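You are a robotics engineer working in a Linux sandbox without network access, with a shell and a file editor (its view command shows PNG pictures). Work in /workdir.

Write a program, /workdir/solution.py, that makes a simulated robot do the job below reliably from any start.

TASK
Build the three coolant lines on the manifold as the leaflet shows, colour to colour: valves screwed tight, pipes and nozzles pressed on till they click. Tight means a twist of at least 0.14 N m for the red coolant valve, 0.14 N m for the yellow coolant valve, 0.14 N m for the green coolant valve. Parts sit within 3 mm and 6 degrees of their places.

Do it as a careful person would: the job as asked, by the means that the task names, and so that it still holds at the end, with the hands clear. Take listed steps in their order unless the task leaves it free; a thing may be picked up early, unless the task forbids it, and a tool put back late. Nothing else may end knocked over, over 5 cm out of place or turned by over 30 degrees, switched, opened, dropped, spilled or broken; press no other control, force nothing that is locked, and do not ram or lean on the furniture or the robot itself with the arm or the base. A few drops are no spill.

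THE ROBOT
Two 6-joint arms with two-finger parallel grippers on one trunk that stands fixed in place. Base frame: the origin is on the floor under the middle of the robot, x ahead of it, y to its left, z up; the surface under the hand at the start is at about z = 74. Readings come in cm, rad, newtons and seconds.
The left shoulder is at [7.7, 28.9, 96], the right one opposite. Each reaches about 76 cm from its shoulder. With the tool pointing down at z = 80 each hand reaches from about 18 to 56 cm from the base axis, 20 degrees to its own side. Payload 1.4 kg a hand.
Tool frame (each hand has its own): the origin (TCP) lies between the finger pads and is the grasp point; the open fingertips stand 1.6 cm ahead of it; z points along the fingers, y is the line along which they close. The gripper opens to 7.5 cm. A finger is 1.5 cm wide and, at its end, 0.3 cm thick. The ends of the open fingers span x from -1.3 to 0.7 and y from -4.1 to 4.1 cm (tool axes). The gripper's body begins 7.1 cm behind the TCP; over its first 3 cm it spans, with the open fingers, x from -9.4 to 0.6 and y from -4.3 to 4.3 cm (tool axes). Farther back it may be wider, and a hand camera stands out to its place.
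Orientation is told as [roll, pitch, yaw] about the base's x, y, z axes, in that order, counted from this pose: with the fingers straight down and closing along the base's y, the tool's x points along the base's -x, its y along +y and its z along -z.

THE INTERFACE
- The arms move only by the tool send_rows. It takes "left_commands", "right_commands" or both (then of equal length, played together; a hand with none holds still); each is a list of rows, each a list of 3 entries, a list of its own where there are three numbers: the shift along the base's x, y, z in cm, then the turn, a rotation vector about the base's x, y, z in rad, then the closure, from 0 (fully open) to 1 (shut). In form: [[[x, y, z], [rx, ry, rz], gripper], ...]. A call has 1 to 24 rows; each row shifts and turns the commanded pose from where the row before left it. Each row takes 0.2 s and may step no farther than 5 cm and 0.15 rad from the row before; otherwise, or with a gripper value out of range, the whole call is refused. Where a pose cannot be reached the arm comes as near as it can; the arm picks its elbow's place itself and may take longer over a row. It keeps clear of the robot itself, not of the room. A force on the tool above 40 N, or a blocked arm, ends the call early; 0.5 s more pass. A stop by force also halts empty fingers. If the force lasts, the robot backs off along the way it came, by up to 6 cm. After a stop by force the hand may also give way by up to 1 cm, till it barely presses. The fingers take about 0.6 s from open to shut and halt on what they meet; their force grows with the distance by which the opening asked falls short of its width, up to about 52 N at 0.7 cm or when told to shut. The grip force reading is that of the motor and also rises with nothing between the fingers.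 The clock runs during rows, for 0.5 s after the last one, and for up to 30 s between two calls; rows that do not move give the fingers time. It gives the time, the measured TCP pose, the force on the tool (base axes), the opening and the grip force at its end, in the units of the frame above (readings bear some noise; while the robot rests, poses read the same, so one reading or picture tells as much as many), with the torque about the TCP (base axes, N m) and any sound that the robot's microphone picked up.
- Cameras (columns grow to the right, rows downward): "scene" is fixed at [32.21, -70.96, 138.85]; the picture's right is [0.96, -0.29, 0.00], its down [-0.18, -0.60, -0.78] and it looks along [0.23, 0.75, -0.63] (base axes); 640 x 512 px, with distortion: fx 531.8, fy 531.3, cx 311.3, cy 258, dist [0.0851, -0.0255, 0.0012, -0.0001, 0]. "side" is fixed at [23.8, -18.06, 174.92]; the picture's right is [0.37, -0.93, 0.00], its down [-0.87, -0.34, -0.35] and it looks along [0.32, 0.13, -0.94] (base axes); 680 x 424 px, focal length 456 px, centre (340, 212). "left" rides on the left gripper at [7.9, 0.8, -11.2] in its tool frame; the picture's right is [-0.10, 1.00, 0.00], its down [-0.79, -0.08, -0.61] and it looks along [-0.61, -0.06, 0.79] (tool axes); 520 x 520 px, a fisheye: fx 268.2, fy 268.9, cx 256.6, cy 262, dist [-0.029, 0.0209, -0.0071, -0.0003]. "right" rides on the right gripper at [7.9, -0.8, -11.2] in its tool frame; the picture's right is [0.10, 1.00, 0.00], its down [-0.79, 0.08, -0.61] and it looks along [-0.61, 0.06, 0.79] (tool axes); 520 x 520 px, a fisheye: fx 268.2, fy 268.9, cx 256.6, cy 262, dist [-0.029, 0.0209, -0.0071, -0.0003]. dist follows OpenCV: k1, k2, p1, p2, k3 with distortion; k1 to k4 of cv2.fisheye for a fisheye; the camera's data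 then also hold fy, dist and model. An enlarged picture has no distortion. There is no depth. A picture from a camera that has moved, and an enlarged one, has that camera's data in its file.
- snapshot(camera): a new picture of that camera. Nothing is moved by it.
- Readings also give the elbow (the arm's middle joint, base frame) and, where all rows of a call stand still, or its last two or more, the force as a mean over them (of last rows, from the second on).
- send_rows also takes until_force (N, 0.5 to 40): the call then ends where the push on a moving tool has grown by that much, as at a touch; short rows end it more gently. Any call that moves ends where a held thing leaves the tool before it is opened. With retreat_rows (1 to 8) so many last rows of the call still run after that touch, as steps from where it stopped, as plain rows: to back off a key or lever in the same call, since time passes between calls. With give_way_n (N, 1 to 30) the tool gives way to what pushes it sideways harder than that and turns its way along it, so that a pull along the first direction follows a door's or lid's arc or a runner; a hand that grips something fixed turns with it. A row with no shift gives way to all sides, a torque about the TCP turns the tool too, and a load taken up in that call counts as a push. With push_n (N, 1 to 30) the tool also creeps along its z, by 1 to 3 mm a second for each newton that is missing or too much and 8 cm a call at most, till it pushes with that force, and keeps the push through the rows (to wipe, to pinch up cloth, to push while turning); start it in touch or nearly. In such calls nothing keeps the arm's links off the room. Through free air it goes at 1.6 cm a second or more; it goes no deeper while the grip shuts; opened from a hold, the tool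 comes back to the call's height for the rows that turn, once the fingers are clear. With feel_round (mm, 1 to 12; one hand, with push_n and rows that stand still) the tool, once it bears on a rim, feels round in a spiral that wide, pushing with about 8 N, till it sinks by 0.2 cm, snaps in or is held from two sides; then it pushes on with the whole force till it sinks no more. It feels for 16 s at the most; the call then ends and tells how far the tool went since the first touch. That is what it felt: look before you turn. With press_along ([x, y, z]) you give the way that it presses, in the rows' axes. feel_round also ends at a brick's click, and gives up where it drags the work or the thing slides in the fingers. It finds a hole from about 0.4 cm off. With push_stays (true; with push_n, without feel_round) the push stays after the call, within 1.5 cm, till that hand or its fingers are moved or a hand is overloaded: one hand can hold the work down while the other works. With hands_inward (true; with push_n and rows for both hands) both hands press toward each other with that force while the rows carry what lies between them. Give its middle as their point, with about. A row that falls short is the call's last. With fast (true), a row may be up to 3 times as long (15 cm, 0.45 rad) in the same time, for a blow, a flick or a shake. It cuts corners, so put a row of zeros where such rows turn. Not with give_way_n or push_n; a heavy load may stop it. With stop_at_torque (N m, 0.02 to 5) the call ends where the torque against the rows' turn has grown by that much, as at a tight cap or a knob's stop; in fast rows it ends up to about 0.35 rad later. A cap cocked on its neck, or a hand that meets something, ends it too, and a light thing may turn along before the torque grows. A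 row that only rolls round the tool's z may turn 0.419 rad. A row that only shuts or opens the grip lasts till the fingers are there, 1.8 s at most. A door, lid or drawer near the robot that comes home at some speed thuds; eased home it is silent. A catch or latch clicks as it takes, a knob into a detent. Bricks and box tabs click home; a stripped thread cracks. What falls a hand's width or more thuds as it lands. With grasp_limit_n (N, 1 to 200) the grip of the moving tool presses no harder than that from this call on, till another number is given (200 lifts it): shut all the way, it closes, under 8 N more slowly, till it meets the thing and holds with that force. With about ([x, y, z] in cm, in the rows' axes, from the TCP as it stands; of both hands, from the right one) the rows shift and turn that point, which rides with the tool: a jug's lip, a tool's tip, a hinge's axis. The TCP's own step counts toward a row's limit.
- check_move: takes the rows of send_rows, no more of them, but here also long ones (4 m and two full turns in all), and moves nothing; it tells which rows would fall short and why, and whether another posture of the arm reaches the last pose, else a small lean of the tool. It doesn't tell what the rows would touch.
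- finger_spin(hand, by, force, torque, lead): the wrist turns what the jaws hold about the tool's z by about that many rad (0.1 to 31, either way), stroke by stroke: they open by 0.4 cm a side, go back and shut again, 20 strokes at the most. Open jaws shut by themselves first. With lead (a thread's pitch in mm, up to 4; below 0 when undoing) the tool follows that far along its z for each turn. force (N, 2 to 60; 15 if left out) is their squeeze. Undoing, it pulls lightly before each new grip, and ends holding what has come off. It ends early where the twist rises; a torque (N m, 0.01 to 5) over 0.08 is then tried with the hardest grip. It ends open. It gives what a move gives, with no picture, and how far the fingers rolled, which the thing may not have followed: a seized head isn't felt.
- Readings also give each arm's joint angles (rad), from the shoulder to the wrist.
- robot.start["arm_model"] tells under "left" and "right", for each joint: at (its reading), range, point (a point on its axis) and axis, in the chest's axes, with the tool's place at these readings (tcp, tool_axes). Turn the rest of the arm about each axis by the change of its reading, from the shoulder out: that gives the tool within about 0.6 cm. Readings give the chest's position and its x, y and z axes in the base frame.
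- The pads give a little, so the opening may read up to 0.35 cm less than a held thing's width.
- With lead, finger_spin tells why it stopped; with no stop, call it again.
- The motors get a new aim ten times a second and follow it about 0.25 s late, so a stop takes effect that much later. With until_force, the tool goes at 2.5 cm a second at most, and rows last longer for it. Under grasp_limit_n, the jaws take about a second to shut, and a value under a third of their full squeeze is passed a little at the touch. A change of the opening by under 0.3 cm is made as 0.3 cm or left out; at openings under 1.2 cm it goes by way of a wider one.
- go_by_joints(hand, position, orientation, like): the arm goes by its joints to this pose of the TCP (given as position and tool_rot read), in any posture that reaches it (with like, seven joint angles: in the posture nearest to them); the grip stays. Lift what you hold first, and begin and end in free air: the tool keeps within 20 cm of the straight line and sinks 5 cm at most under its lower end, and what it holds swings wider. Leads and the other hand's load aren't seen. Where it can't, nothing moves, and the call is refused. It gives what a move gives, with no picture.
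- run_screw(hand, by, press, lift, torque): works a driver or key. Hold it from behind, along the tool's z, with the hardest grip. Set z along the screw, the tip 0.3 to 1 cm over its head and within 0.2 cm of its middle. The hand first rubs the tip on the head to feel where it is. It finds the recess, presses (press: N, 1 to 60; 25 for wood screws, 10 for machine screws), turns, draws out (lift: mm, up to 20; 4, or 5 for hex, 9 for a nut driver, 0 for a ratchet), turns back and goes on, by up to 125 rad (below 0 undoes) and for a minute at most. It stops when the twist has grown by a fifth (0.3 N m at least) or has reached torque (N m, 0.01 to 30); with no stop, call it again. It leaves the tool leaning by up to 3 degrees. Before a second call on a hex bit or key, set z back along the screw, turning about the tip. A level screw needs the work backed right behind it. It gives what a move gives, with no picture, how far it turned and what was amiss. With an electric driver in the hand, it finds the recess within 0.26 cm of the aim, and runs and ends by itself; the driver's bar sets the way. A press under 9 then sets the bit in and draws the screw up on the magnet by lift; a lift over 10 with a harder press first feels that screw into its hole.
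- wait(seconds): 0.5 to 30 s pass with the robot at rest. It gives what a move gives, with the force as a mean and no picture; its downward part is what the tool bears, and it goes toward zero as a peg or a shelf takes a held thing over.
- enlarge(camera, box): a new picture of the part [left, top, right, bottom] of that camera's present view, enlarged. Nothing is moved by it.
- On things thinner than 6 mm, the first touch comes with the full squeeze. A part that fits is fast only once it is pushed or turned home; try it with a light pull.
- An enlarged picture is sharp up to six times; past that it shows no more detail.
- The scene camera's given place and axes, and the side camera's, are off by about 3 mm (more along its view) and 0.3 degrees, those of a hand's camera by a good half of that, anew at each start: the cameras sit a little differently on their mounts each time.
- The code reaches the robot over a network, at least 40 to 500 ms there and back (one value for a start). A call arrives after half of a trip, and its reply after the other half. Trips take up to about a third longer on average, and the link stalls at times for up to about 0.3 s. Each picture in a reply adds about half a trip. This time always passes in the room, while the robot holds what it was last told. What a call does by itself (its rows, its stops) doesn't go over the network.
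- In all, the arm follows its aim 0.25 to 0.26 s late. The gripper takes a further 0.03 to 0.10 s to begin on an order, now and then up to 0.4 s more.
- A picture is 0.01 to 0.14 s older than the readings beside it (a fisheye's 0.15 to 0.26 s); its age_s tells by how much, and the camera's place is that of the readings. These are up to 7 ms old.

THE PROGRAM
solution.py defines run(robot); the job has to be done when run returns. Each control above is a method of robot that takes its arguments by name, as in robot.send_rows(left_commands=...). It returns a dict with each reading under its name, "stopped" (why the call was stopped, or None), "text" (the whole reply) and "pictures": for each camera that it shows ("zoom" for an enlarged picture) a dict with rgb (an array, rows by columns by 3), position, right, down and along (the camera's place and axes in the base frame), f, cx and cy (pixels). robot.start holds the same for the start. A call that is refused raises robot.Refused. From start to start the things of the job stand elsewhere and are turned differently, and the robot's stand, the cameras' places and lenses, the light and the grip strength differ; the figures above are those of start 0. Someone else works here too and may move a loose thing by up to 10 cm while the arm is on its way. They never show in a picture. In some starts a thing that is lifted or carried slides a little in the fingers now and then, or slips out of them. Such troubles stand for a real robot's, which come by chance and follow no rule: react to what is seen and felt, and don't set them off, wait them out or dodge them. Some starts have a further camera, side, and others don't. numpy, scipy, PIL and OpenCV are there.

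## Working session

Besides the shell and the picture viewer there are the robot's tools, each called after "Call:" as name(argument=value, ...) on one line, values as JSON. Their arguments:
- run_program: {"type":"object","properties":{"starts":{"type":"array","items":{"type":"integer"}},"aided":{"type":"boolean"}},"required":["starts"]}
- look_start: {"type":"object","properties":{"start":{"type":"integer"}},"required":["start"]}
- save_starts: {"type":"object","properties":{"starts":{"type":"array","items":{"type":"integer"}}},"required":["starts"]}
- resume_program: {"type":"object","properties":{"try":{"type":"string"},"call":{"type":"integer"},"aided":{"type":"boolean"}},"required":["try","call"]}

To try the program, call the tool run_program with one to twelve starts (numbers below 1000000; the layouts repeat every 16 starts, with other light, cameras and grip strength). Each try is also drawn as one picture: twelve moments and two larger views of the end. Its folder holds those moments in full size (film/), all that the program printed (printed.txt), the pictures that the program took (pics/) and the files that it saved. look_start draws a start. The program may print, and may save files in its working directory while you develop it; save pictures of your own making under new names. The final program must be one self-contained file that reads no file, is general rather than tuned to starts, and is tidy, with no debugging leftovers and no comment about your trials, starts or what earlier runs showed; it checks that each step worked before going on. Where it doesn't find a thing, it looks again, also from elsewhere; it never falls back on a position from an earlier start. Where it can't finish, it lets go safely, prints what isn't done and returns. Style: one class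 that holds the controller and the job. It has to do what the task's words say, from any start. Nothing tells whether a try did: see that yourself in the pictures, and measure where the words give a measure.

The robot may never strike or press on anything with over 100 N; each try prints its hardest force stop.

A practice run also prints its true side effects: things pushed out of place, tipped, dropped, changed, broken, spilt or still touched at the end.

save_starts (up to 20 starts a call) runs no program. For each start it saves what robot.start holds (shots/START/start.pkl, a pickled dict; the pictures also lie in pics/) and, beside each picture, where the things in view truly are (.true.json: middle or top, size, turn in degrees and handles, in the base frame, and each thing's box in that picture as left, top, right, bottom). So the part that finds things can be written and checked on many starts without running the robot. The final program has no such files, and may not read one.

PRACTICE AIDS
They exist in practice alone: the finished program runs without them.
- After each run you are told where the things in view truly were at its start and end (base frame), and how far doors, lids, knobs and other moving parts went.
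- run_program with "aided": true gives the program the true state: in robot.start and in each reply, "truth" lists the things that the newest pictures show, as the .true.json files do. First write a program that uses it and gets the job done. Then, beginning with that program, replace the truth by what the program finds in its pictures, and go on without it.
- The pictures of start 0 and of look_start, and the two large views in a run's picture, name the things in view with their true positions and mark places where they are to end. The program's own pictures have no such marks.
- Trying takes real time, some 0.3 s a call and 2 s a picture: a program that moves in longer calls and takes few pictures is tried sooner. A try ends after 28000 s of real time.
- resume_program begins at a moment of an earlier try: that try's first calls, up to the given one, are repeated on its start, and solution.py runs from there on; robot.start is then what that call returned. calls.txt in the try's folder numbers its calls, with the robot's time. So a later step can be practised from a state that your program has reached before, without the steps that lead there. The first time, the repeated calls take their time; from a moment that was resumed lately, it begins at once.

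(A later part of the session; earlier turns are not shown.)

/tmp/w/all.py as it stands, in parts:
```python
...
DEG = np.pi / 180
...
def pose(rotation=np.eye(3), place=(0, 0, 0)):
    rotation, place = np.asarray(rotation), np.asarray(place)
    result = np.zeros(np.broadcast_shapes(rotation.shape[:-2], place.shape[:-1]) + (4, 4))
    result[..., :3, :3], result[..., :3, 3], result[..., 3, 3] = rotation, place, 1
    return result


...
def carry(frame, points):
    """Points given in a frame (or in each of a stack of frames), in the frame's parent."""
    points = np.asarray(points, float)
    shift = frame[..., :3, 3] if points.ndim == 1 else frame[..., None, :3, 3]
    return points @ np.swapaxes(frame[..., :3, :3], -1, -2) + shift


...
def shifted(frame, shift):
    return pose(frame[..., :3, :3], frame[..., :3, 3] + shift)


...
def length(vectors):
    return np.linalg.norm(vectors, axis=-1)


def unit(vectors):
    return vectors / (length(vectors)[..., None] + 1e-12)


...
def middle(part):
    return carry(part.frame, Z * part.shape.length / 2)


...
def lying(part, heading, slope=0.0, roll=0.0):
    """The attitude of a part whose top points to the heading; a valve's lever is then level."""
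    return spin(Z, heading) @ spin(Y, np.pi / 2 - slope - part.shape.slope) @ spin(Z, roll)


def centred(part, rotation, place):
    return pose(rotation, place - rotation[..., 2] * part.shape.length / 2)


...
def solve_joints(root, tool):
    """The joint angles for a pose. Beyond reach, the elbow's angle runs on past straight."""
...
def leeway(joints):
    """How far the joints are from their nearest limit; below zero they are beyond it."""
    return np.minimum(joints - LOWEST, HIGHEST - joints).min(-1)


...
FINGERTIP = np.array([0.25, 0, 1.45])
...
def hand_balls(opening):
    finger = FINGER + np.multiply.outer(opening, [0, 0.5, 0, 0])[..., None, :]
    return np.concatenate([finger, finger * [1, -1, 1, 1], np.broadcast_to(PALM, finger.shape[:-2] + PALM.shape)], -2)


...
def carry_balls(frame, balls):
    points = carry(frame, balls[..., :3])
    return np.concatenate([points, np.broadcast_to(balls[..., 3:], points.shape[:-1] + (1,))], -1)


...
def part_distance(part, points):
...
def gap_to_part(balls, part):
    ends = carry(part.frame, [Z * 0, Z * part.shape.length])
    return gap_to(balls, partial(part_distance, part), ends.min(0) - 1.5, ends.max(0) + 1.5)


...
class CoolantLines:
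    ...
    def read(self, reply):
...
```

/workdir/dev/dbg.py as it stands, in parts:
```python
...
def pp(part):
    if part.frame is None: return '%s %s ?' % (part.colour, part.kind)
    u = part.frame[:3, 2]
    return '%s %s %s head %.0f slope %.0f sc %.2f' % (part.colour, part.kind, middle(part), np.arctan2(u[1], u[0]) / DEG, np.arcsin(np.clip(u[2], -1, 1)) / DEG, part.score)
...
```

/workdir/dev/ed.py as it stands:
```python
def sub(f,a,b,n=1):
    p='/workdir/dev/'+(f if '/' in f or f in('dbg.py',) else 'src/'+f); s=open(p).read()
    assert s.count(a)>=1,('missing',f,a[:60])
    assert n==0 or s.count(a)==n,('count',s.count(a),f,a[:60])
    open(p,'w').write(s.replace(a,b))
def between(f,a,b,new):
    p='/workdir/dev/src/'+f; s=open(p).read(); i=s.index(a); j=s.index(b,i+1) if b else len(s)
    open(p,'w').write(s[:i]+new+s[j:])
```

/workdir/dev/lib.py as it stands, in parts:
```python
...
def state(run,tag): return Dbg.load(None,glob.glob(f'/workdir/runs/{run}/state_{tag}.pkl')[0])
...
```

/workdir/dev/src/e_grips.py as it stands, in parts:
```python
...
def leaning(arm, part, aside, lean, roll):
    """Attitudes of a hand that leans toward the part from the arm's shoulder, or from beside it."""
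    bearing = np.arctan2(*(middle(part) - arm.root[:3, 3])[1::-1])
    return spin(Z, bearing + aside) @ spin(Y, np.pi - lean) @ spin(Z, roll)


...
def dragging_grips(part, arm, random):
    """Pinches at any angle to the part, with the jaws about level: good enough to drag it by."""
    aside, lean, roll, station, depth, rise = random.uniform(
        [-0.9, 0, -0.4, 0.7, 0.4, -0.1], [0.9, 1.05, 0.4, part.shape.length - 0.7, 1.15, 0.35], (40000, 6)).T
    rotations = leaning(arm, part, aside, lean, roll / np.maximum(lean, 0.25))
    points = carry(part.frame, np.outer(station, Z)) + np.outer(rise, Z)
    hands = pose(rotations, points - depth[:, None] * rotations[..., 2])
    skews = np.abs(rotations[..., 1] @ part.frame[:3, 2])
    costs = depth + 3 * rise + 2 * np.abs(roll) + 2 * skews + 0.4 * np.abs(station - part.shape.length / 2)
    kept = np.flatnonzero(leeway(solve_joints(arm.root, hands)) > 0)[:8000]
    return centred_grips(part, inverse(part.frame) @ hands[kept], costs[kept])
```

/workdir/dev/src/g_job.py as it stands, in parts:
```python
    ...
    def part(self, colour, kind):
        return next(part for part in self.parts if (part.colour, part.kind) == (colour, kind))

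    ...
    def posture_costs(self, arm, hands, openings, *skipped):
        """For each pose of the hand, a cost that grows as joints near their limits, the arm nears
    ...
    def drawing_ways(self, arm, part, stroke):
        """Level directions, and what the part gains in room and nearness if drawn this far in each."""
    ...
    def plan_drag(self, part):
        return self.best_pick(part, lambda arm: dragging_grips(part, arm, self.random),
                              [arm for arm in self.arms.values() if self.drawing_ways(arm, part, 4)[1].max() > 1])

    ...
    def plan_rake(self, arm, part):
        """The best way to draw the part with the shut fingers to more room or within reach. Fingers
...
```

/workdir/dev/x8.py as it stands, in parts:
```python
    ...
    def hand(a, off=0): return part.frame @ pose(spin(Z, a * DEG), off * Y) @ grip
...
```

View /workdir/dev/a.png

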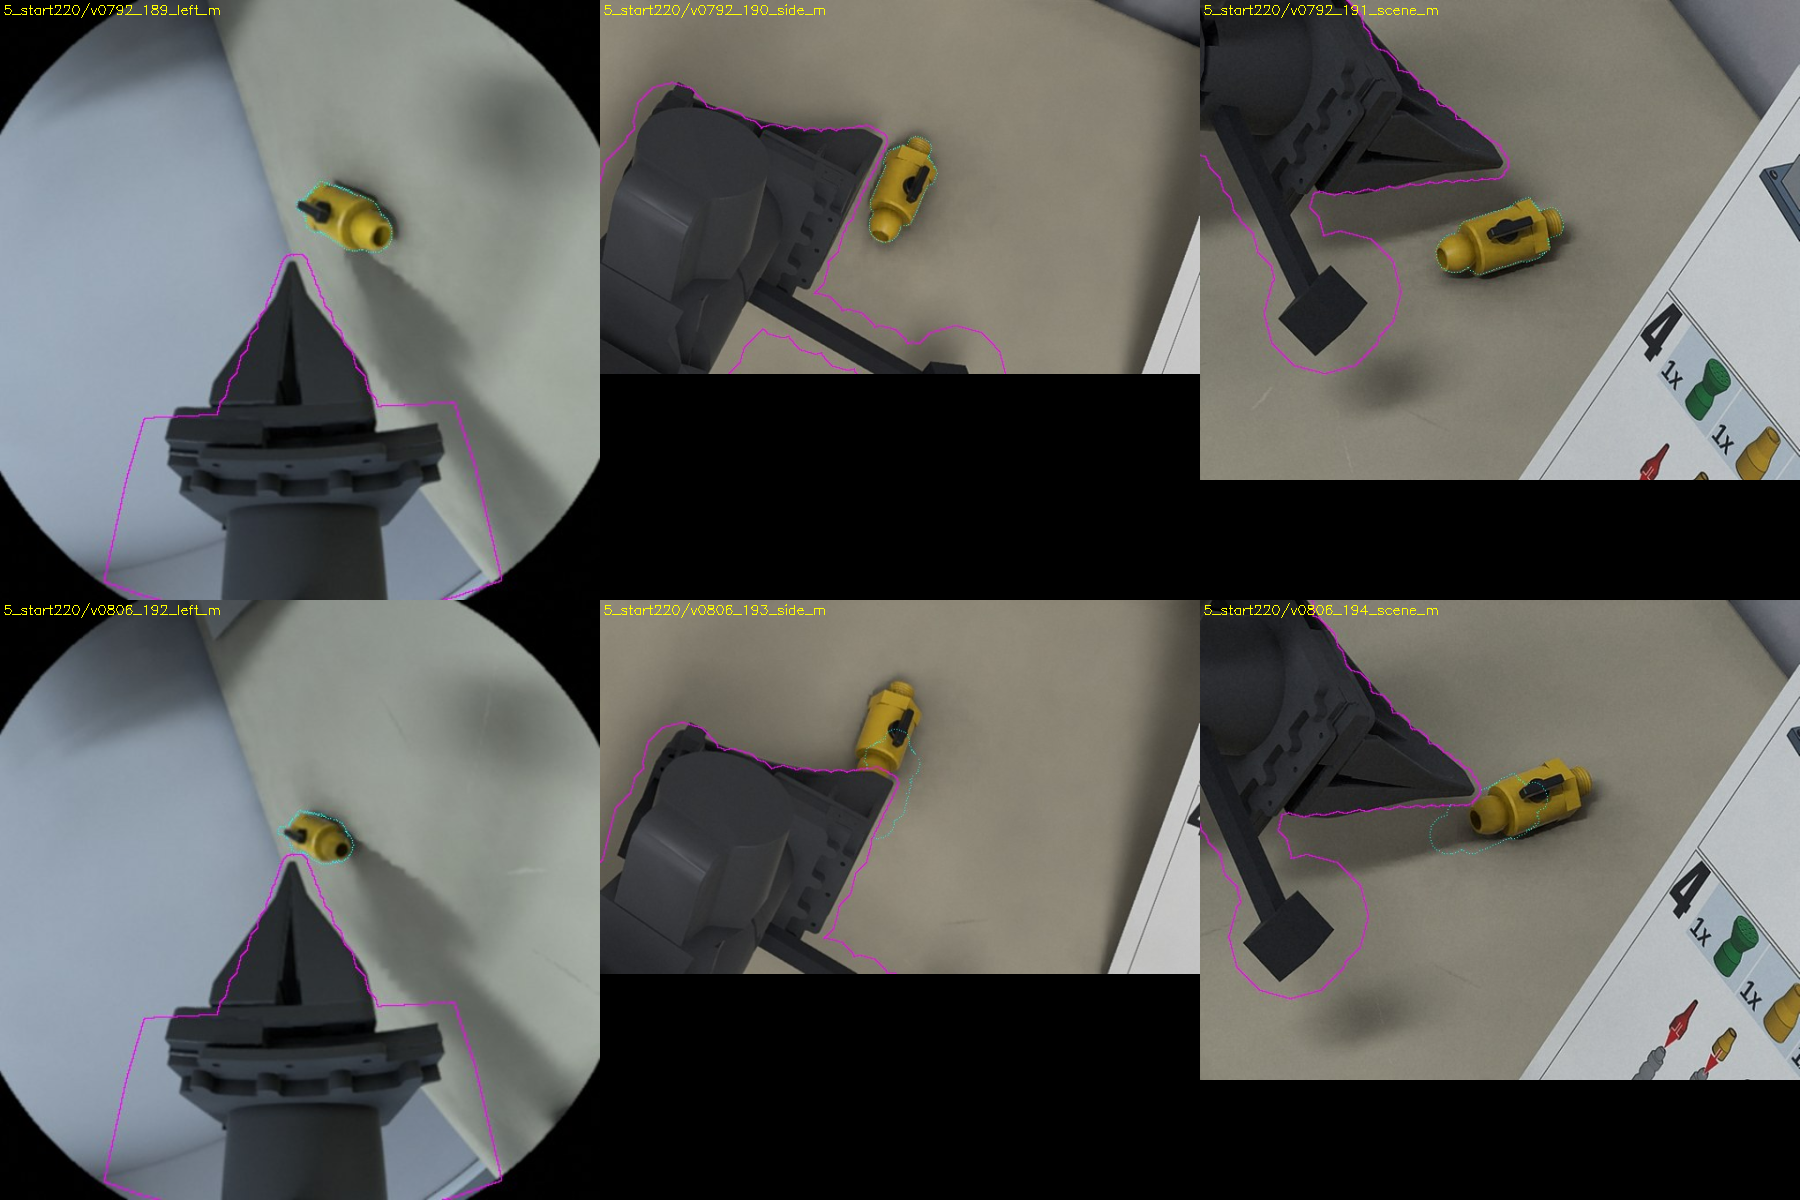

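```bash
cd /workdir; cat > dev/t28.py <<'EOF'
exec(open('/workdir/dev/lib.py').read())
job = state('055_start220', '12'); arm = job.arms['left']; p = job.part('yellow', 'valve')
S = arm.root[:3, 3]; print(S, pp(p), length((middle(p) - S)[:2]))
u = unit((middle(p) - S) * [1, 1, 0]); ds = np.arange(62, 80, 0.1)
for opening, h in ((2.6, 1.3), (2.6, 1.7), (1.6, 2.9), (0, 1.0), (0, 1.8), (0, 2.5)):
    print('opening', opening, 'height of the point 1.1 ahead', h)
    for roll in (0, 20, 30, 45, 60, 75, 90, 105):
        best = []
        for lean in range(30, 82, 2):
            for sgn in (1, -1):
              for aside in (-0.2, -0.1, 0, 0.1, 0.2):
                R = leaning(arm, p, aside, lean * DEG, sgn * roll * DEG)
                pts = S * [1, 1, 0] + np.outer(ds, u) + h * Z
                c = job.posture_costs(arm, pose(R, pts - 1.1 * R[:, 2]), opening, p)
                if (c < np.inf).any(): best.append((round(ds[c < np.inf].max(), 1), lean, sgn, aside))
        print('  roll', roll, max(best, default=None))
EOF
python3 dev/t28.py
```

```text
[-44.74  37.82  21.97] yellow valve [27.88 28.86  1.42] head -172 slope -1 sc 0.79 73.16825669097561
opening 2.6 height of the point 1.1 ahead 1.3
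  roll 0 (np.float64(70.1), 54, 1, 0.1)
  roll 20 (np.float64(70.4), 54, 1, -0.1)
  roll 30 (np.float64(71.3), 56, 1, -0.1)
  roll 45 (np.float64(69.5), 48, 1, -0.2)
  roll 60 (np.float64(68.3), 42, 1, -0.2)
  roll 75 (np.float64(69.1), 42, 1, -0.2)
  roll 90 (np.float64(71.2), 46, 1, -0.2)
  roll 105 (np.float64(71.8), 46, 1, -0.2)
opening 2.6 height of the point 1.1 ahead 1.7
  roll 0 (np.float64(70.1), 54, 1, 0.1)
  roll 20 (np.float64(71.0), 56, 1, -0.1)
  roll 30 (np.float64(71.8), 58, 1, -0.1)
  roll 45 (np.float64(73.3), 62, 1, -0.2)
  roll 60 (np.float64(74.8), 68, 1, -0.2)
  roll 75 (np.float64(75.5), 74, 1, -0.2)
  roll 90 (np.float64(75.5), 72, 1, -0.2)
  roll 105 (np.float64(74.9), 62, 1, -0.2)
opening 1.6 height of the point 1.1 ahead 2.9
  roll 0 (np.float64(72.0), 60, 1, 0)
  roll 20 (np.float64(72.2), 60, 1, -0.1)
  roll 30 (np.float64(72.9), 62, 1, -0.1)
  roll 45 (np.float64(74.2), 66, 1, -0.2)
  roll 60 (np.float64(75.4), 72, 1, -0.2)
  roll 75 (np.float64(75.8), 80, 1, -0.2)
  roll 90 (np.float64(75.8), 78, 1, -0.2)
  roll 105 (np.float64(75.7), 68, 1, -0.2)
opening 0 height of the point 1.1 ahead 1.0
  roll 0 (np.float64(69.5), 52, 1, 0)
  roll 20 (np.float64(70.4), 54, 1, -0.1)
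  roll 30 (np.float64(70.7), 54, 1, -0.1)
  roll 45 (np.float64(72.8), 60, 1, -0.2)
  roll 60 (np.float64(74.4), 66, 1, -0.2)
  roll 75 (np.float64(75.1), 70, 1, -0.2)
  roll 90 (np.float64(75.1), 68, 1, -0.2)
  roll 105 (np.float64(74.3), 58, 1, -0.2)
opening 0 height of the point 1.1 ahead 1.8
  roll 0 (np.float64(70.8), 56, 1, 0)
  roll 20 (np.float64(71.0), 56, 1, -0.1)
  roll 30 (np.float64(71.8), 58, 1, -0.1)
  roll 45 (np.float64(73.3), 62, 1, -0.2)
  roll 60 (np.float64(74.8), 68, 1, -0.2)
  roll 75 (np.float64(75.5), 74, 1, -0.2)
  roll 90 (np.float64(75.5), 72, 1, -0.2)
  roll 105 (np.float64(74.9), 62, 1, -0.2)
opening 0 height of the point 1.1 ahead 2.5
  roll 0 (np.float64(71.4), 58, 1, 0)
  roll 20 (np.float64(71.6), 58, 1, -0.1)
  roll 30 (np.float64(72.4), 60, 1, -0.1)
  roll 45 (np.float64(73.8), 64, 1, -0.2)
  roll 60 (np.float64(75.4), 72, 1, -0.2)
  roll 75 (np.float64(75.7), 78, 1, -0.2)
  roll 90 (np.float64(75.7), 76, 1, -0.2)
  roll 105 (np.float64(75.5), 66, 1, -0.2)
```

```bash
cd /workdir; cp -r dev/src dev/src_055; cat dev/t23.py | head -20; grep -n "RAKE\|DRAG\|SAVED\|TROUBLE" runs/049_start201/log.txt | cut -c1-150 | head -40; cat > /tmp/e5.py <<'EOF'
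exec(open('/workdir/dev/ed.py').read())
sub('e_grips.py', "[-0.9, 0, -0.4, 0.7, 0.4, -0.1], [0.9, 1.05, 0.4, part.shape.length - 0.7, 1.15, 0.35], (40000, 6))", "[-0.9, 0, -0.85, 0.6, 0.4, -0.1], [0.9, 1.15, 0.85, part.shape.length - 0.6, 1.15, 0.4], (80000, 6))")
sub('e_grips.py', "with the jaws about level: good", "with the jaws level or aslant: good")
EOF
python3 /tmp/e5.py; cat > dev/t29.py <<'EOF'
exec(open('/workdir/dev/lib.py').read())
job = state('055_start220', '12'); arm = job.arms['left']; p = job.part('yellow', 'valve')
S = arm.root[:3, 3]; u = unit((middle(p) - S) * [1, 1, 0]); b = np.arctan2(u[1], u[0])
for key in (('yellow', 'valve'), ('green', 'nozzle')):
  p = job.part(*key); old = p.frame
  for head in (180, 150, 120, 90, 45, 0):
    out = []
    for d in (70, 71, 72, 73, 74, 75):
        p.frame = centred(p, lying(p, b + head * DEG, 0, 0), S * [1, 1, 0] + d * u + (p.shape.height + 0.05) * Z)
        t = time.time(); q = job.plan_drag(p)
        out.append('%4.1f/%2.0f' % (q.cost, np.arcsin(abs(q.hand[2, 1])) / DEG) if q else '   -   ')
    print(key, head, out, round(time.time() - t, 1))
  p.frame = None
EOF
python3 dev/t29.py; mv dev/src dev/src_new; cp -r dev/src_055 dev/src; python3 dev/t29.py; rm -r dev/src; mv dev/src_new dev/src
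```

```text
from lib import *
import re
for run in ['043_start179','037_start163','043_start173','043_start183','043_start185','043_start171','043_start175','043_start177','043_start165','037_start169','037_start172','037_start164','037_start168']:
    L=open(f'/workdir/runs/{run}/log.txt').read().split('\n'); tag=None; done=set()
    for l in L:
        m=re.search(r'SAVED (\d+)',l)
        if m: tag=m[1]
        m=re.search(r'RAKE (\w+) (\w+) \[(.*?)\] head (\S+)',l)
        if m and (m[1],m[2]) not in done:
            done.add((m[1],m[2]))
            job=state(run,tag); job.foreseen=[]; p=job.part(m[1],m[2]); c=np.array(m[3].split(),float); c[2]=p.shape.height
            p.frame=centred(p,lying(p,float(m[4])*DEG),c)
            t=time.time(); plan=job.plan_drag(p); print(run,tag,pp(p),'|',pl(plan,p),'%.1fs'%(time.time()-t))
15: 124.7 SAVED 01 at call 77
30: 187.0 SAVED 02 at call 121
47: 251.8 SAVED 05 at call 167
63: 313.9 TROUBLE red valve RuntimeError('it slipped out of the fingers')
64: 319.7 SAVED 06 at call 210
81: 384.8 SAVED 07 at call 258
87: 399.9 TROUBLE red nozzle RuntimeError('it can not be gripped as it lies')
88: 411.5 SAVED 08 at call 273
103: 469.6 SAVED 09 at call 319
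105: 469.6 RAKE green nozzle [28.34 26.76  1.81] head -113 slope 6 sc 0.94
114: 506.1 RAKE green nozzle [28.95 28.4   1.78] head -130 slope 5 sc 0.92
123: 535.2 RAKE green nozzle [27.35 25.22  1.69] head -103 slope 16 sc 0.76
132: 566.4 RAKE green nozzle [27.87 26.07  1.73] head -121 slope 5 sc 0.94
141: 597.9 RAKE green nozzle [28.28 28.1   1.72] head -119 slope 5 sc 0.94
151: 626.0 RAKE green nozzle [27.59 26.04  1.68] head -77 slope 5 sc 0.93
160: 656.4 RAKE green nozzle [27.93 27.33  1.84] head -109 slope 5 sc 0.91
169: 684.6 TROUBLE green nozzle RuntimeError('it could not be laid handily')
170: 695.2 SAVED 10 at call 478
185: 753.8 SAVED 11 at call 523
187: 753.8 DRAG red nozzle [9.75 6.97 0.7 ] head -119 slope -17 sc 0.95 right cost 3.0 open 4.3 w 2.5 foot [-0.71  0.15  1.41] slant -73 lean 36 q [ 3
212: 873.7 SAVED 12 at call 606
214: 873.7 RAKE green nozzle [28.3  28.85  1.83] head -122 slope 5 sc 0.92
224: 916.9 RAKE green nozzle [26.43 26.3   1.73] head -73 slope 5 sc 0.91
234: 953.9 DRAG green nozzle [24.9  24.28  1.57] head -25 slope 5 sc 0.89 left cost 2.3 open 4.3 w 2.5 foot [0.5  0.06 0.43] slant 138 lean 53 q [-9. 
246:1004.4 DRAG green nozzle [24.9  33.42  1.59] head -19 slope 5 sc 0.89 left cost 1.6 open 4.3 w 2.5 foot [ 0.77  0.12 -0.14] slant 137 lean 53 q [-
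271:1098.1 TROUBLE green nozzle RuntimeError('it slipped out of the fingers')
272:1103.8 SAVED 13 at call 765
288:1158.4 SAVED 14 at call 810
364:1560.6 SAVED 15 at call 1038
415:1845.1 SAVED 16 at call 1184
470:2161.8 SAVED 17 at call 1353
495:2240.0 SAVED 18 at call 1411
520:2314.5 SAVED 19 at call 1468
545:2388.7 SAVED 20 at call 1526
571:2467.9 SAVED 21 at call 1585
588:2515.9 TROUBLE green nozzle RuntimeError('it slipped out of the fingers')
589:2522.3 SAVED 22 at call 1627
615:2603.6 SAVED 23 at call 1689
('yellow', 'valve') 180 [' 3.5/ 2', ' 4.5/ 9', ' 6.2/18', ' 7.9/24', '   -   ', '   -   '] 0.2
('yellow', 'valve') 150 [' 4.1/ 3', ' 5.0/ 1', ' 6.3/20', ' 9.5/28', '   -   ', '   -   '] 0.2
('yellow', 'valve') 120 [' 4.8/ 0', ' 8.1/ 3', '10.3/23', '   -   ', '   -   ', '   -   '] 0.1
('yellow', 'valve') 90 [' 6.7/ 8', ' 9.4/23', '   -   ', '   -   ', '   -   ', '   -   '] 0.1
('yellow', 'valve') 45 [' 4.6/ 2', ' 6.4/ 2', ' 8.8/21', '   -   ', '   -   ', '   -   '] 0.2
('yellow', 'valve') 0 [' 3.5/ 0', ' 4.2/ 7', ' 6.1/17', ' 8.9/30', '   -   ', '   -   '] 0.2
('green', 'nozzle') 180 [' 2.6/ 4', ' 3.6/ 4', ' 5.8/22', '   -   ', '   -   ', '   -   '] 0.1
('green', 'nozzle') 150 [' 3.6/ 0', ' 4.0/15', ' 6.1/19', ' 7.9/32', '   -   ', '   -   '] 0.2
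('green', 'nozzle') 120 [' 4.9/ 7', ' 6.3/16', ' 8.3/31', ' 8.9/34', '   -   ', '   -   '] 0.2
('green', 'nozzle') 90 [' 5.4/ 2', ' 8.3/18', '   -   ', '   -   ', '   -   ', '   -   '] 0.2
('green', 'nozzle') 45 [' 4.5/18', ' 5.2/10', ' 7.1/32', '   -   ', '   -   ', '   -   '] 0.2
('green', 'nozzle') 0 [' 3.2/ 5', ' 4.3/ 1', ' 6.8/21', '   -   ', '   -   ', '   -   '] 0.1
('yellow', 'valve') 180 [' 3.3/ 6', ' 4.7/ 7', ' 6.9/17', '   -   ', '   -   ', '   -   '] 0.1
('yellow', 'valve') 150 [' 3.7/ 1', ' 4.3/ 1', ' 8.3/14', '   -   ', '   -   ', '   -   '] 0.1
('yellow', 'valve') 120 [' 5.5/ 8', ' 8.0/11', '   -   ', '   -   ', '   -   ', '   -   '] 0.1
('yellow', 'valve') 90 [' 6.3/ 1', '   -   ', '   -   ', '   -   ', '   -   ', '   -   '] 0.1
('yellow', 'valve') 45 [' 4.8/ 2', ' 6.1/ 9', ' 8.9/18', '   -   ', '   -   ', '   -   '] 0.1
('yellow', 'valve') 0 [' 3.0/ 5', ' 4.2/ 7', ' 5.7/13', '   -   ', '   -   ', '   -   '] 0.1
('green', 'nozzle') 180 [' 2.6/ 2', ' 3.4/ 2', ' 6.8/17', '   -   ', '   -   ', '   -   '] 0.1
('green', 'nozzle') 150 [' 2.9/ 4', ' 5.0/18', '   -   ', '   -   ', '   -   ', '   -   '] 0.1
('green', 'nozzle') 120 [' 4.6/ 4', ' 7.7/16', '   -   ', '   -   ', '   -   ', '   -   '] 0.1
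('green', 'nozzle') 90 [' 5.3/ 4', ' 9.0/17', '   -   ', '   -   ', '   -   ', '   -   '] 0.1
('green', 'nozzle') 45 [' 4.7/ 3', ' 6.5/19', '   -   ', '   -   ', '   -   ', '   -   '] 0.1
('green', 'nozzle') 0 [' 2.5/ 3', ' 4.7/ 6', ' 7.2/18', '   -   ', '   -   ', '   -   '] 0.1
```

```bash
cd /workdir; cat > /tmp/e6.py <<'EOF'
exec(open('/workdir/dev/ed.py').read())
between('g_job.py', '    def plan_rake', '    def free_places', '''    def plan_rake(self, arm, part):
        """The best way to draw the part with the shut fingers to more room or within reach; it is
        taken to yield square to where they touch it. Fingers that only lie on it stop before their
        tips pass its top, where they would shoot it away."""
        (compass, gains), centre = self.drawing_ways(arm, part, 4), middle(part)
        if gains.max() < 0.5:
            return None
        ways = compass[self.random.choice(np.argsort(-gains)[:7], 60000)]
        lean, aside, roll, behind, beside = self.random.uniform(
            [0, -0.9, -2, 0.5, -3], [1.35, 0.9, 2, 2 + part.shape.length / 2, 3], (len(ways), 5)).T
        tips = centre - ways * behind[:, None] + np.cross(Z, ways) * beside[:, None]
        rotations = leaning(arm, part, aside, lean, roll)
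        hands = pose(rotations, tips + 3 * Z - rotations @ FINGERTIP)
        kept = np.flatnonzero(leeway(solve_joints(arm.root, shifted(hands, -1.5 * Z))) > 0)[:3000]
        if not len(kept):
            return None
        hands, ways = hands[kept], ways[kept]
        for _ in range(6):
            balls = carry_balls(hands, hand_balls(0))
            hands[:, 2, 3] -= np.minimum(gap_to_part(balls, part), np.min(balls[..., 2] - balls[..., 3], 1) - 0.3)
        balls = carry_balls(shifted(hands, 1.5 * ways), hand_balls(0))
        depths = balls[..., 3] - part_distance(part, balls[..., :3].reshape(-1, 3)).reshape(len(balls), -1)
        bites, touch = depths.max(1), balls[np.arange(len(balls)), depths.argmax(1), :3]
        yields = np.argmin([part_distance(part, touch - bites[:, None] * ways + 0.3 * way) for way in compass], 0)
        overhangs = carry(hands, FINGERTIP) - centre
        strokes = np.clip(-1.6 * np.sum(overhangs * ways, 1) + 5 * (overhangs[:, 2] < 0.4), 0.5, 5)
        costs = (self.posture_costs(arm, hands, 0, part) + 1.2 * np.abs(np.cross(touch - centre, ways)[:, 2])
                 - (1 + 0.5 * gains[yields]) * strokes * np.sqrt(np.clip(bites, 0, 0.8)))
        for i in np.argsort(costs)[:60]:
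            path = shifted(hands[i], np.array([2 * ways[i], 4 * ways[i], 2 * Z, 5 * Z]))
            if costs[i] < np.inf and bites[i] > 0.15 and self.posture_costs(arm, path, 0, part).max() < np.inf:
                return Record(arm=arm, hand=hands[i], way=ways[i], stroke=strokes[i], cost=costs[i])
        return None

''')
EOF
python3 /tmp/e6.py; cat > dev/t30.py <<'EOF'
exec(open('/workdir/dev/lib.py').read())
job = state('055_start220', '12'); arm = job.arms['left']; p = job.part('yellow', 'valve')
S = arm.root[:3, 3]; u = unit((middle(p) - S) * [1, 1, 0]); b = np.arctan2(u[1], u[0]); print(u)
for key in (('yellow', 'valve'), ('green', 'nozzle')):
  p = job.part(*key); old = p.frame
  for head in (180, 135, 90, 45, 0):
    for d in (72, 73.5):
        p.frame = centred(p, lying(p, b + head * DEG, 0, 0), S * [1, 1, 0] + d * u + (p.shape.height + 0.05) * Z)
        print(key[1], head, d, end=''); t = time.time(); q = job.plan_rake(arm, p)
        if not q: print(' none')
  p.frame = None
print(time.time() - t)
EOF
python3 dev/t30.py
```

```text
[ 0.99 -0.12 -0.  ]
valve 180 72   0.0 rake plan left cost -11.0 stroke 4.58 way [-0.87  0.5 ] tip [ 2.82 -0.84  2.55] lean 64 [-8. 90. 33. -3. 13. 87.]
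valve 180 73.5   0.0 rake plan left cost -11.8 stroke 5.00 way [-0.71 -0.71] tip [-0.87  1.83  1.55] lean 53 [-5. 84. 37. 10. 15. 99.]
valve 135 72   0.0 rake plan left cost -16.0 stroke 5.00 way [-1.  0.] tip [0.54 2.16 1.55] lean 54 [   0.   88.   33.    9.    7. -101.]
valve 135 73.5   0.0 rake plan left cost -15.3 stroke 5.00 way [-0.71 -0.71] tip [0.8  3.08 1.16] lean 60 [ -4.  90.  32.   3. -11. -97.]
valve 90 72   0.0 rake plan left cost -16.1 stroke 5.00 way [-0.71 -0.71] tip [2.83 2.16 1.47] lean 64 [-4. 92. 27.  1. 16. 70.]
valve 90 73.5   0.0 rake plan left cost -13.2 stroke 5.00 way [-0.71 -0.71] tip [1.62 3.33 1.7 ] lean 63 [  -5.   91.   31.   -1.  -16. -105.]
valve 45 72   0.0 rake plan left cost -17.2 stroke 5.00 way [-0.71 -0.71] tip [2.77 2.77 1.13] lean 69 [ -3.  90.  37. -13.  -9. -78.]
valve 45 73.5   0.0 rake plan left cost -13.7 stroke 4.90 way [-0.71 -0.71] tip [2.12 2.22 2.19] lean 75 [ -5.  93.  36. -20. -15. -84.]
valve 0 72   0.0 rake plan left cost -16.0 stroke 4.52 way [-0.97 -0.26] tip [2.64 1.06 1.95] lean 70 [ -1.  94.  31. -12.   7. -94.]
valve 0 73.5   0.0 rake plan left cost -11.0 stroke 5.00 way [-0.97 -0.26] tip [1.67 1.94 1.55] lean 68 [-7. 93. 28. -6.  7. 62.]
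nozzle 180 72   0.0 rake plan left cost -15.8 stroke 5.00 way [-0.71 -0.71] tip [0.98 1.79 1.76] lean 52 [  -5.   85.   37.   10.  -11. -113.]
nozzle 180 73.5   0.0 rake plan left cost -15.1 stroke 5.00 way [-0.71 -0.71] tip [0.67 2.24 1.45] lean 61 [ -4.  89.  34.  -0.  -9. -87.]
nozzle 135 72   0.0 rake plan left cost -18.4 stroke 5.00 way [-0.71 -0.71] tip [2.37 2.56 2.04] lean 71 [ -0.  90.  40. -18.   4. -95.]
nozzle 135 73.5   0.0 rake plan left cost -14.6 stroke 5.00 way [-0.87 -0.5 ] tip [1.07 2.9  1.72] lean 69 [ -2.  89.  40. -15.  -2. -87.]
nozzle 90 72   0.0 rake plan left cost -14.8 stroke 5.00 way [-0.87  0.5 ] tip [ 2.64 -2.34  2.02] lean 61 [-10.  92.  31.  -1.   6. 103.]
nozzle 90 73.5   0.0 rake plan left cost -12.3 stroke 4.68 way [-0.97 -0.26] tip [2.37 2.43 2.67] lean 70 [-7. 94. 26. -8.  6. 69.]
nozzle 45 72   0.0 rake plan left cost -18.5 stroke 5.00 way [-0.71  0.71] tip [ 2.29 -1.91  1.74] lean 66 [ -8.  90.  34.  -5. -14. -79.]
nozzle 45 73.5   0.0 rake plan left cost -16.3 stroke 5.00 way [-0.71 -0.71] tip [2.04 2.68 2.55] lean 64 [ -3.  92.  29.  -1.  20. 103.]
nozzle 0 72   0.0 rake plan left cost -14.3 stroke 5.00 way [-0.97 -0.26] tip [3.13 0.73 2.89] lean 67 [-3. 91. 30. -2. 25. 85.]
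nozzle 0 73.5   0.0 rake plan left cost -13.8 stroke 5.00 way [-0.71 -0.71] tip [0.82 1.7  1.63] lean 66 [-2. 90. 32. -3. 28. 79.]
0.5065677165985107
```

```bash
cd /workdir; ls; ls runs | tail -5; diff -r dev/src dev/src_055; cat dev/mk.sh; cat dev/tail.py; wc -l dev/src/*.py
```

```text
dev
pics
runs
shots
solution.py
start0
055_start218
055_start220
055_start221
055_start222
055_start223
diff -r dev/src/e_grips.py dev/src_055/e_grips.py
97c97
<     """Pinches at any angle to the part, with the jaws level or aslant: good enough to drag it by."""
---
>     """Pinches at any angle to the part, with the jaws about level: good enough to drag it by."""
99c99
<         [-0.9, 0, -0.85, 0.6, 0.4, -0.1], [0.9, 1.15, 0.85, part.shape.length - 0.6, 1.15, 0.4], (80000, 6)).T
---
>         [-0.9, 0, -0.4, 0.7, 0.4, -0.1], [0.9, 1.05, 0.4, part.shape.length - 0.7, 1.15, 0.35], (40000, 6)).T
diff -r dev/src/g_job.py dev/src_055/g_job.py
141,147c141,144
<         """The best way to draw the part with the shut fingers to more room or within reach; it is
<         taken to yield square to where they touch it. Fingers that only lie on it stop before their
<         tips pass its top, where they would shoot it away."""
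<         (compass, gains), centre = self.drawing_ways(arm, part, 4), middle(part)
<         if gains.max() < 0.5:
<             return None
<         ways = compass[self.random.choice(np.argsort(-gains)[:7], 60000)]
---
>         """The best way to draw the part with the shut fingers to more room or within reach. Fingers
>         that only lie on it stop before their tips pass its top, where they would shoot it away."""
>         (ways, gains), centre = self.drawing_ways(arm, part, 4), middle(part)
>         picks = self.random.choice(np.argsort(-gains)[:7], 30000)
149,150c146,147
<             [0, -0.9, -2, 0.5, -3], [1.35, 0.9, 2, 2 + part.shape.length / 2, 3], (len(ways), 5)).T
<         tips = centre - ways * behind[:, None] + np.cross(Z, ways) * beside[:, None]
---
>             [0, -0.9, -2, 0.5, -3], [1.3, 0.9, 2, 2 + part.shape.length / 2, 3], (len(picks), 5)).T
>         tips = centre - ways[picks] * behind[:, None] + np.cross(Z, ways[picks]) * beside[:, None]
153c150,151
<         kept = np.flatnonzero(leeway(solve_joints(arm.root, shifted(hands, -1.5 * Z))) > 0)[:3000]
---
>         reachable = leeway(solve_joints(arm.root, shifted(hands, -3 * Z))) > 0
>         kept = np.flatnonzero(reachable & (gains[picks] > 0.5))[:2000]
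156c154
<         hands, ways = hands[kept], ways[kept]
---
>         hands, ways, gains = hands[kept], ways[picks[kept]], gains[picks[kept]]
163d160
<         yields = np.argmin([part_distance(part, touch - bites[:, None] * ways + 0.3 * way) for way in compass], 0)
166,167c163,164
<         costs = (self.posture_costs(arm, hands, 0, part) + 1.2 * np.abs(np.cross(touch - centre, ways)[:, 2])
<                  - (1 + 0.5 * gains[yields]) * strokes * np.sqrt(np.clip(bites, 0, 0.8)))
---
>         costs = (self.posture_costs(arm, hands, 0, part) - 6 * np.minimum(bites, 0.8) - 0.6 * gains - 1.5 * strokes
>                  + 1.2 * np.abs(np.cross(touch - centre, ways)[:, 2]))
#!/bin/bash
# builds solution.py from src plus the given dev files (none: the production program)
cd /workdir/dev; if [ $# = 0 ]; then cat src/*.py tail.py > ../solution.py; else cat src/*.py dbg.py "$@" > ../solution.py; fi; python3 -m py_compile ../solution.py; rm -rf ../__pycache__


def run(robot):
    CoolantLines(robot).build()
   118 dev/src/a_geo.py
   115 dev/src/b_models.py
   495 dev/src/c_vision.py
   225 dev/src/d_arm.py
   106 dev/src/e_grips.py
   512 dev/src/f_job.py
   601 dev/src/g_job.py
  2172 total
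```

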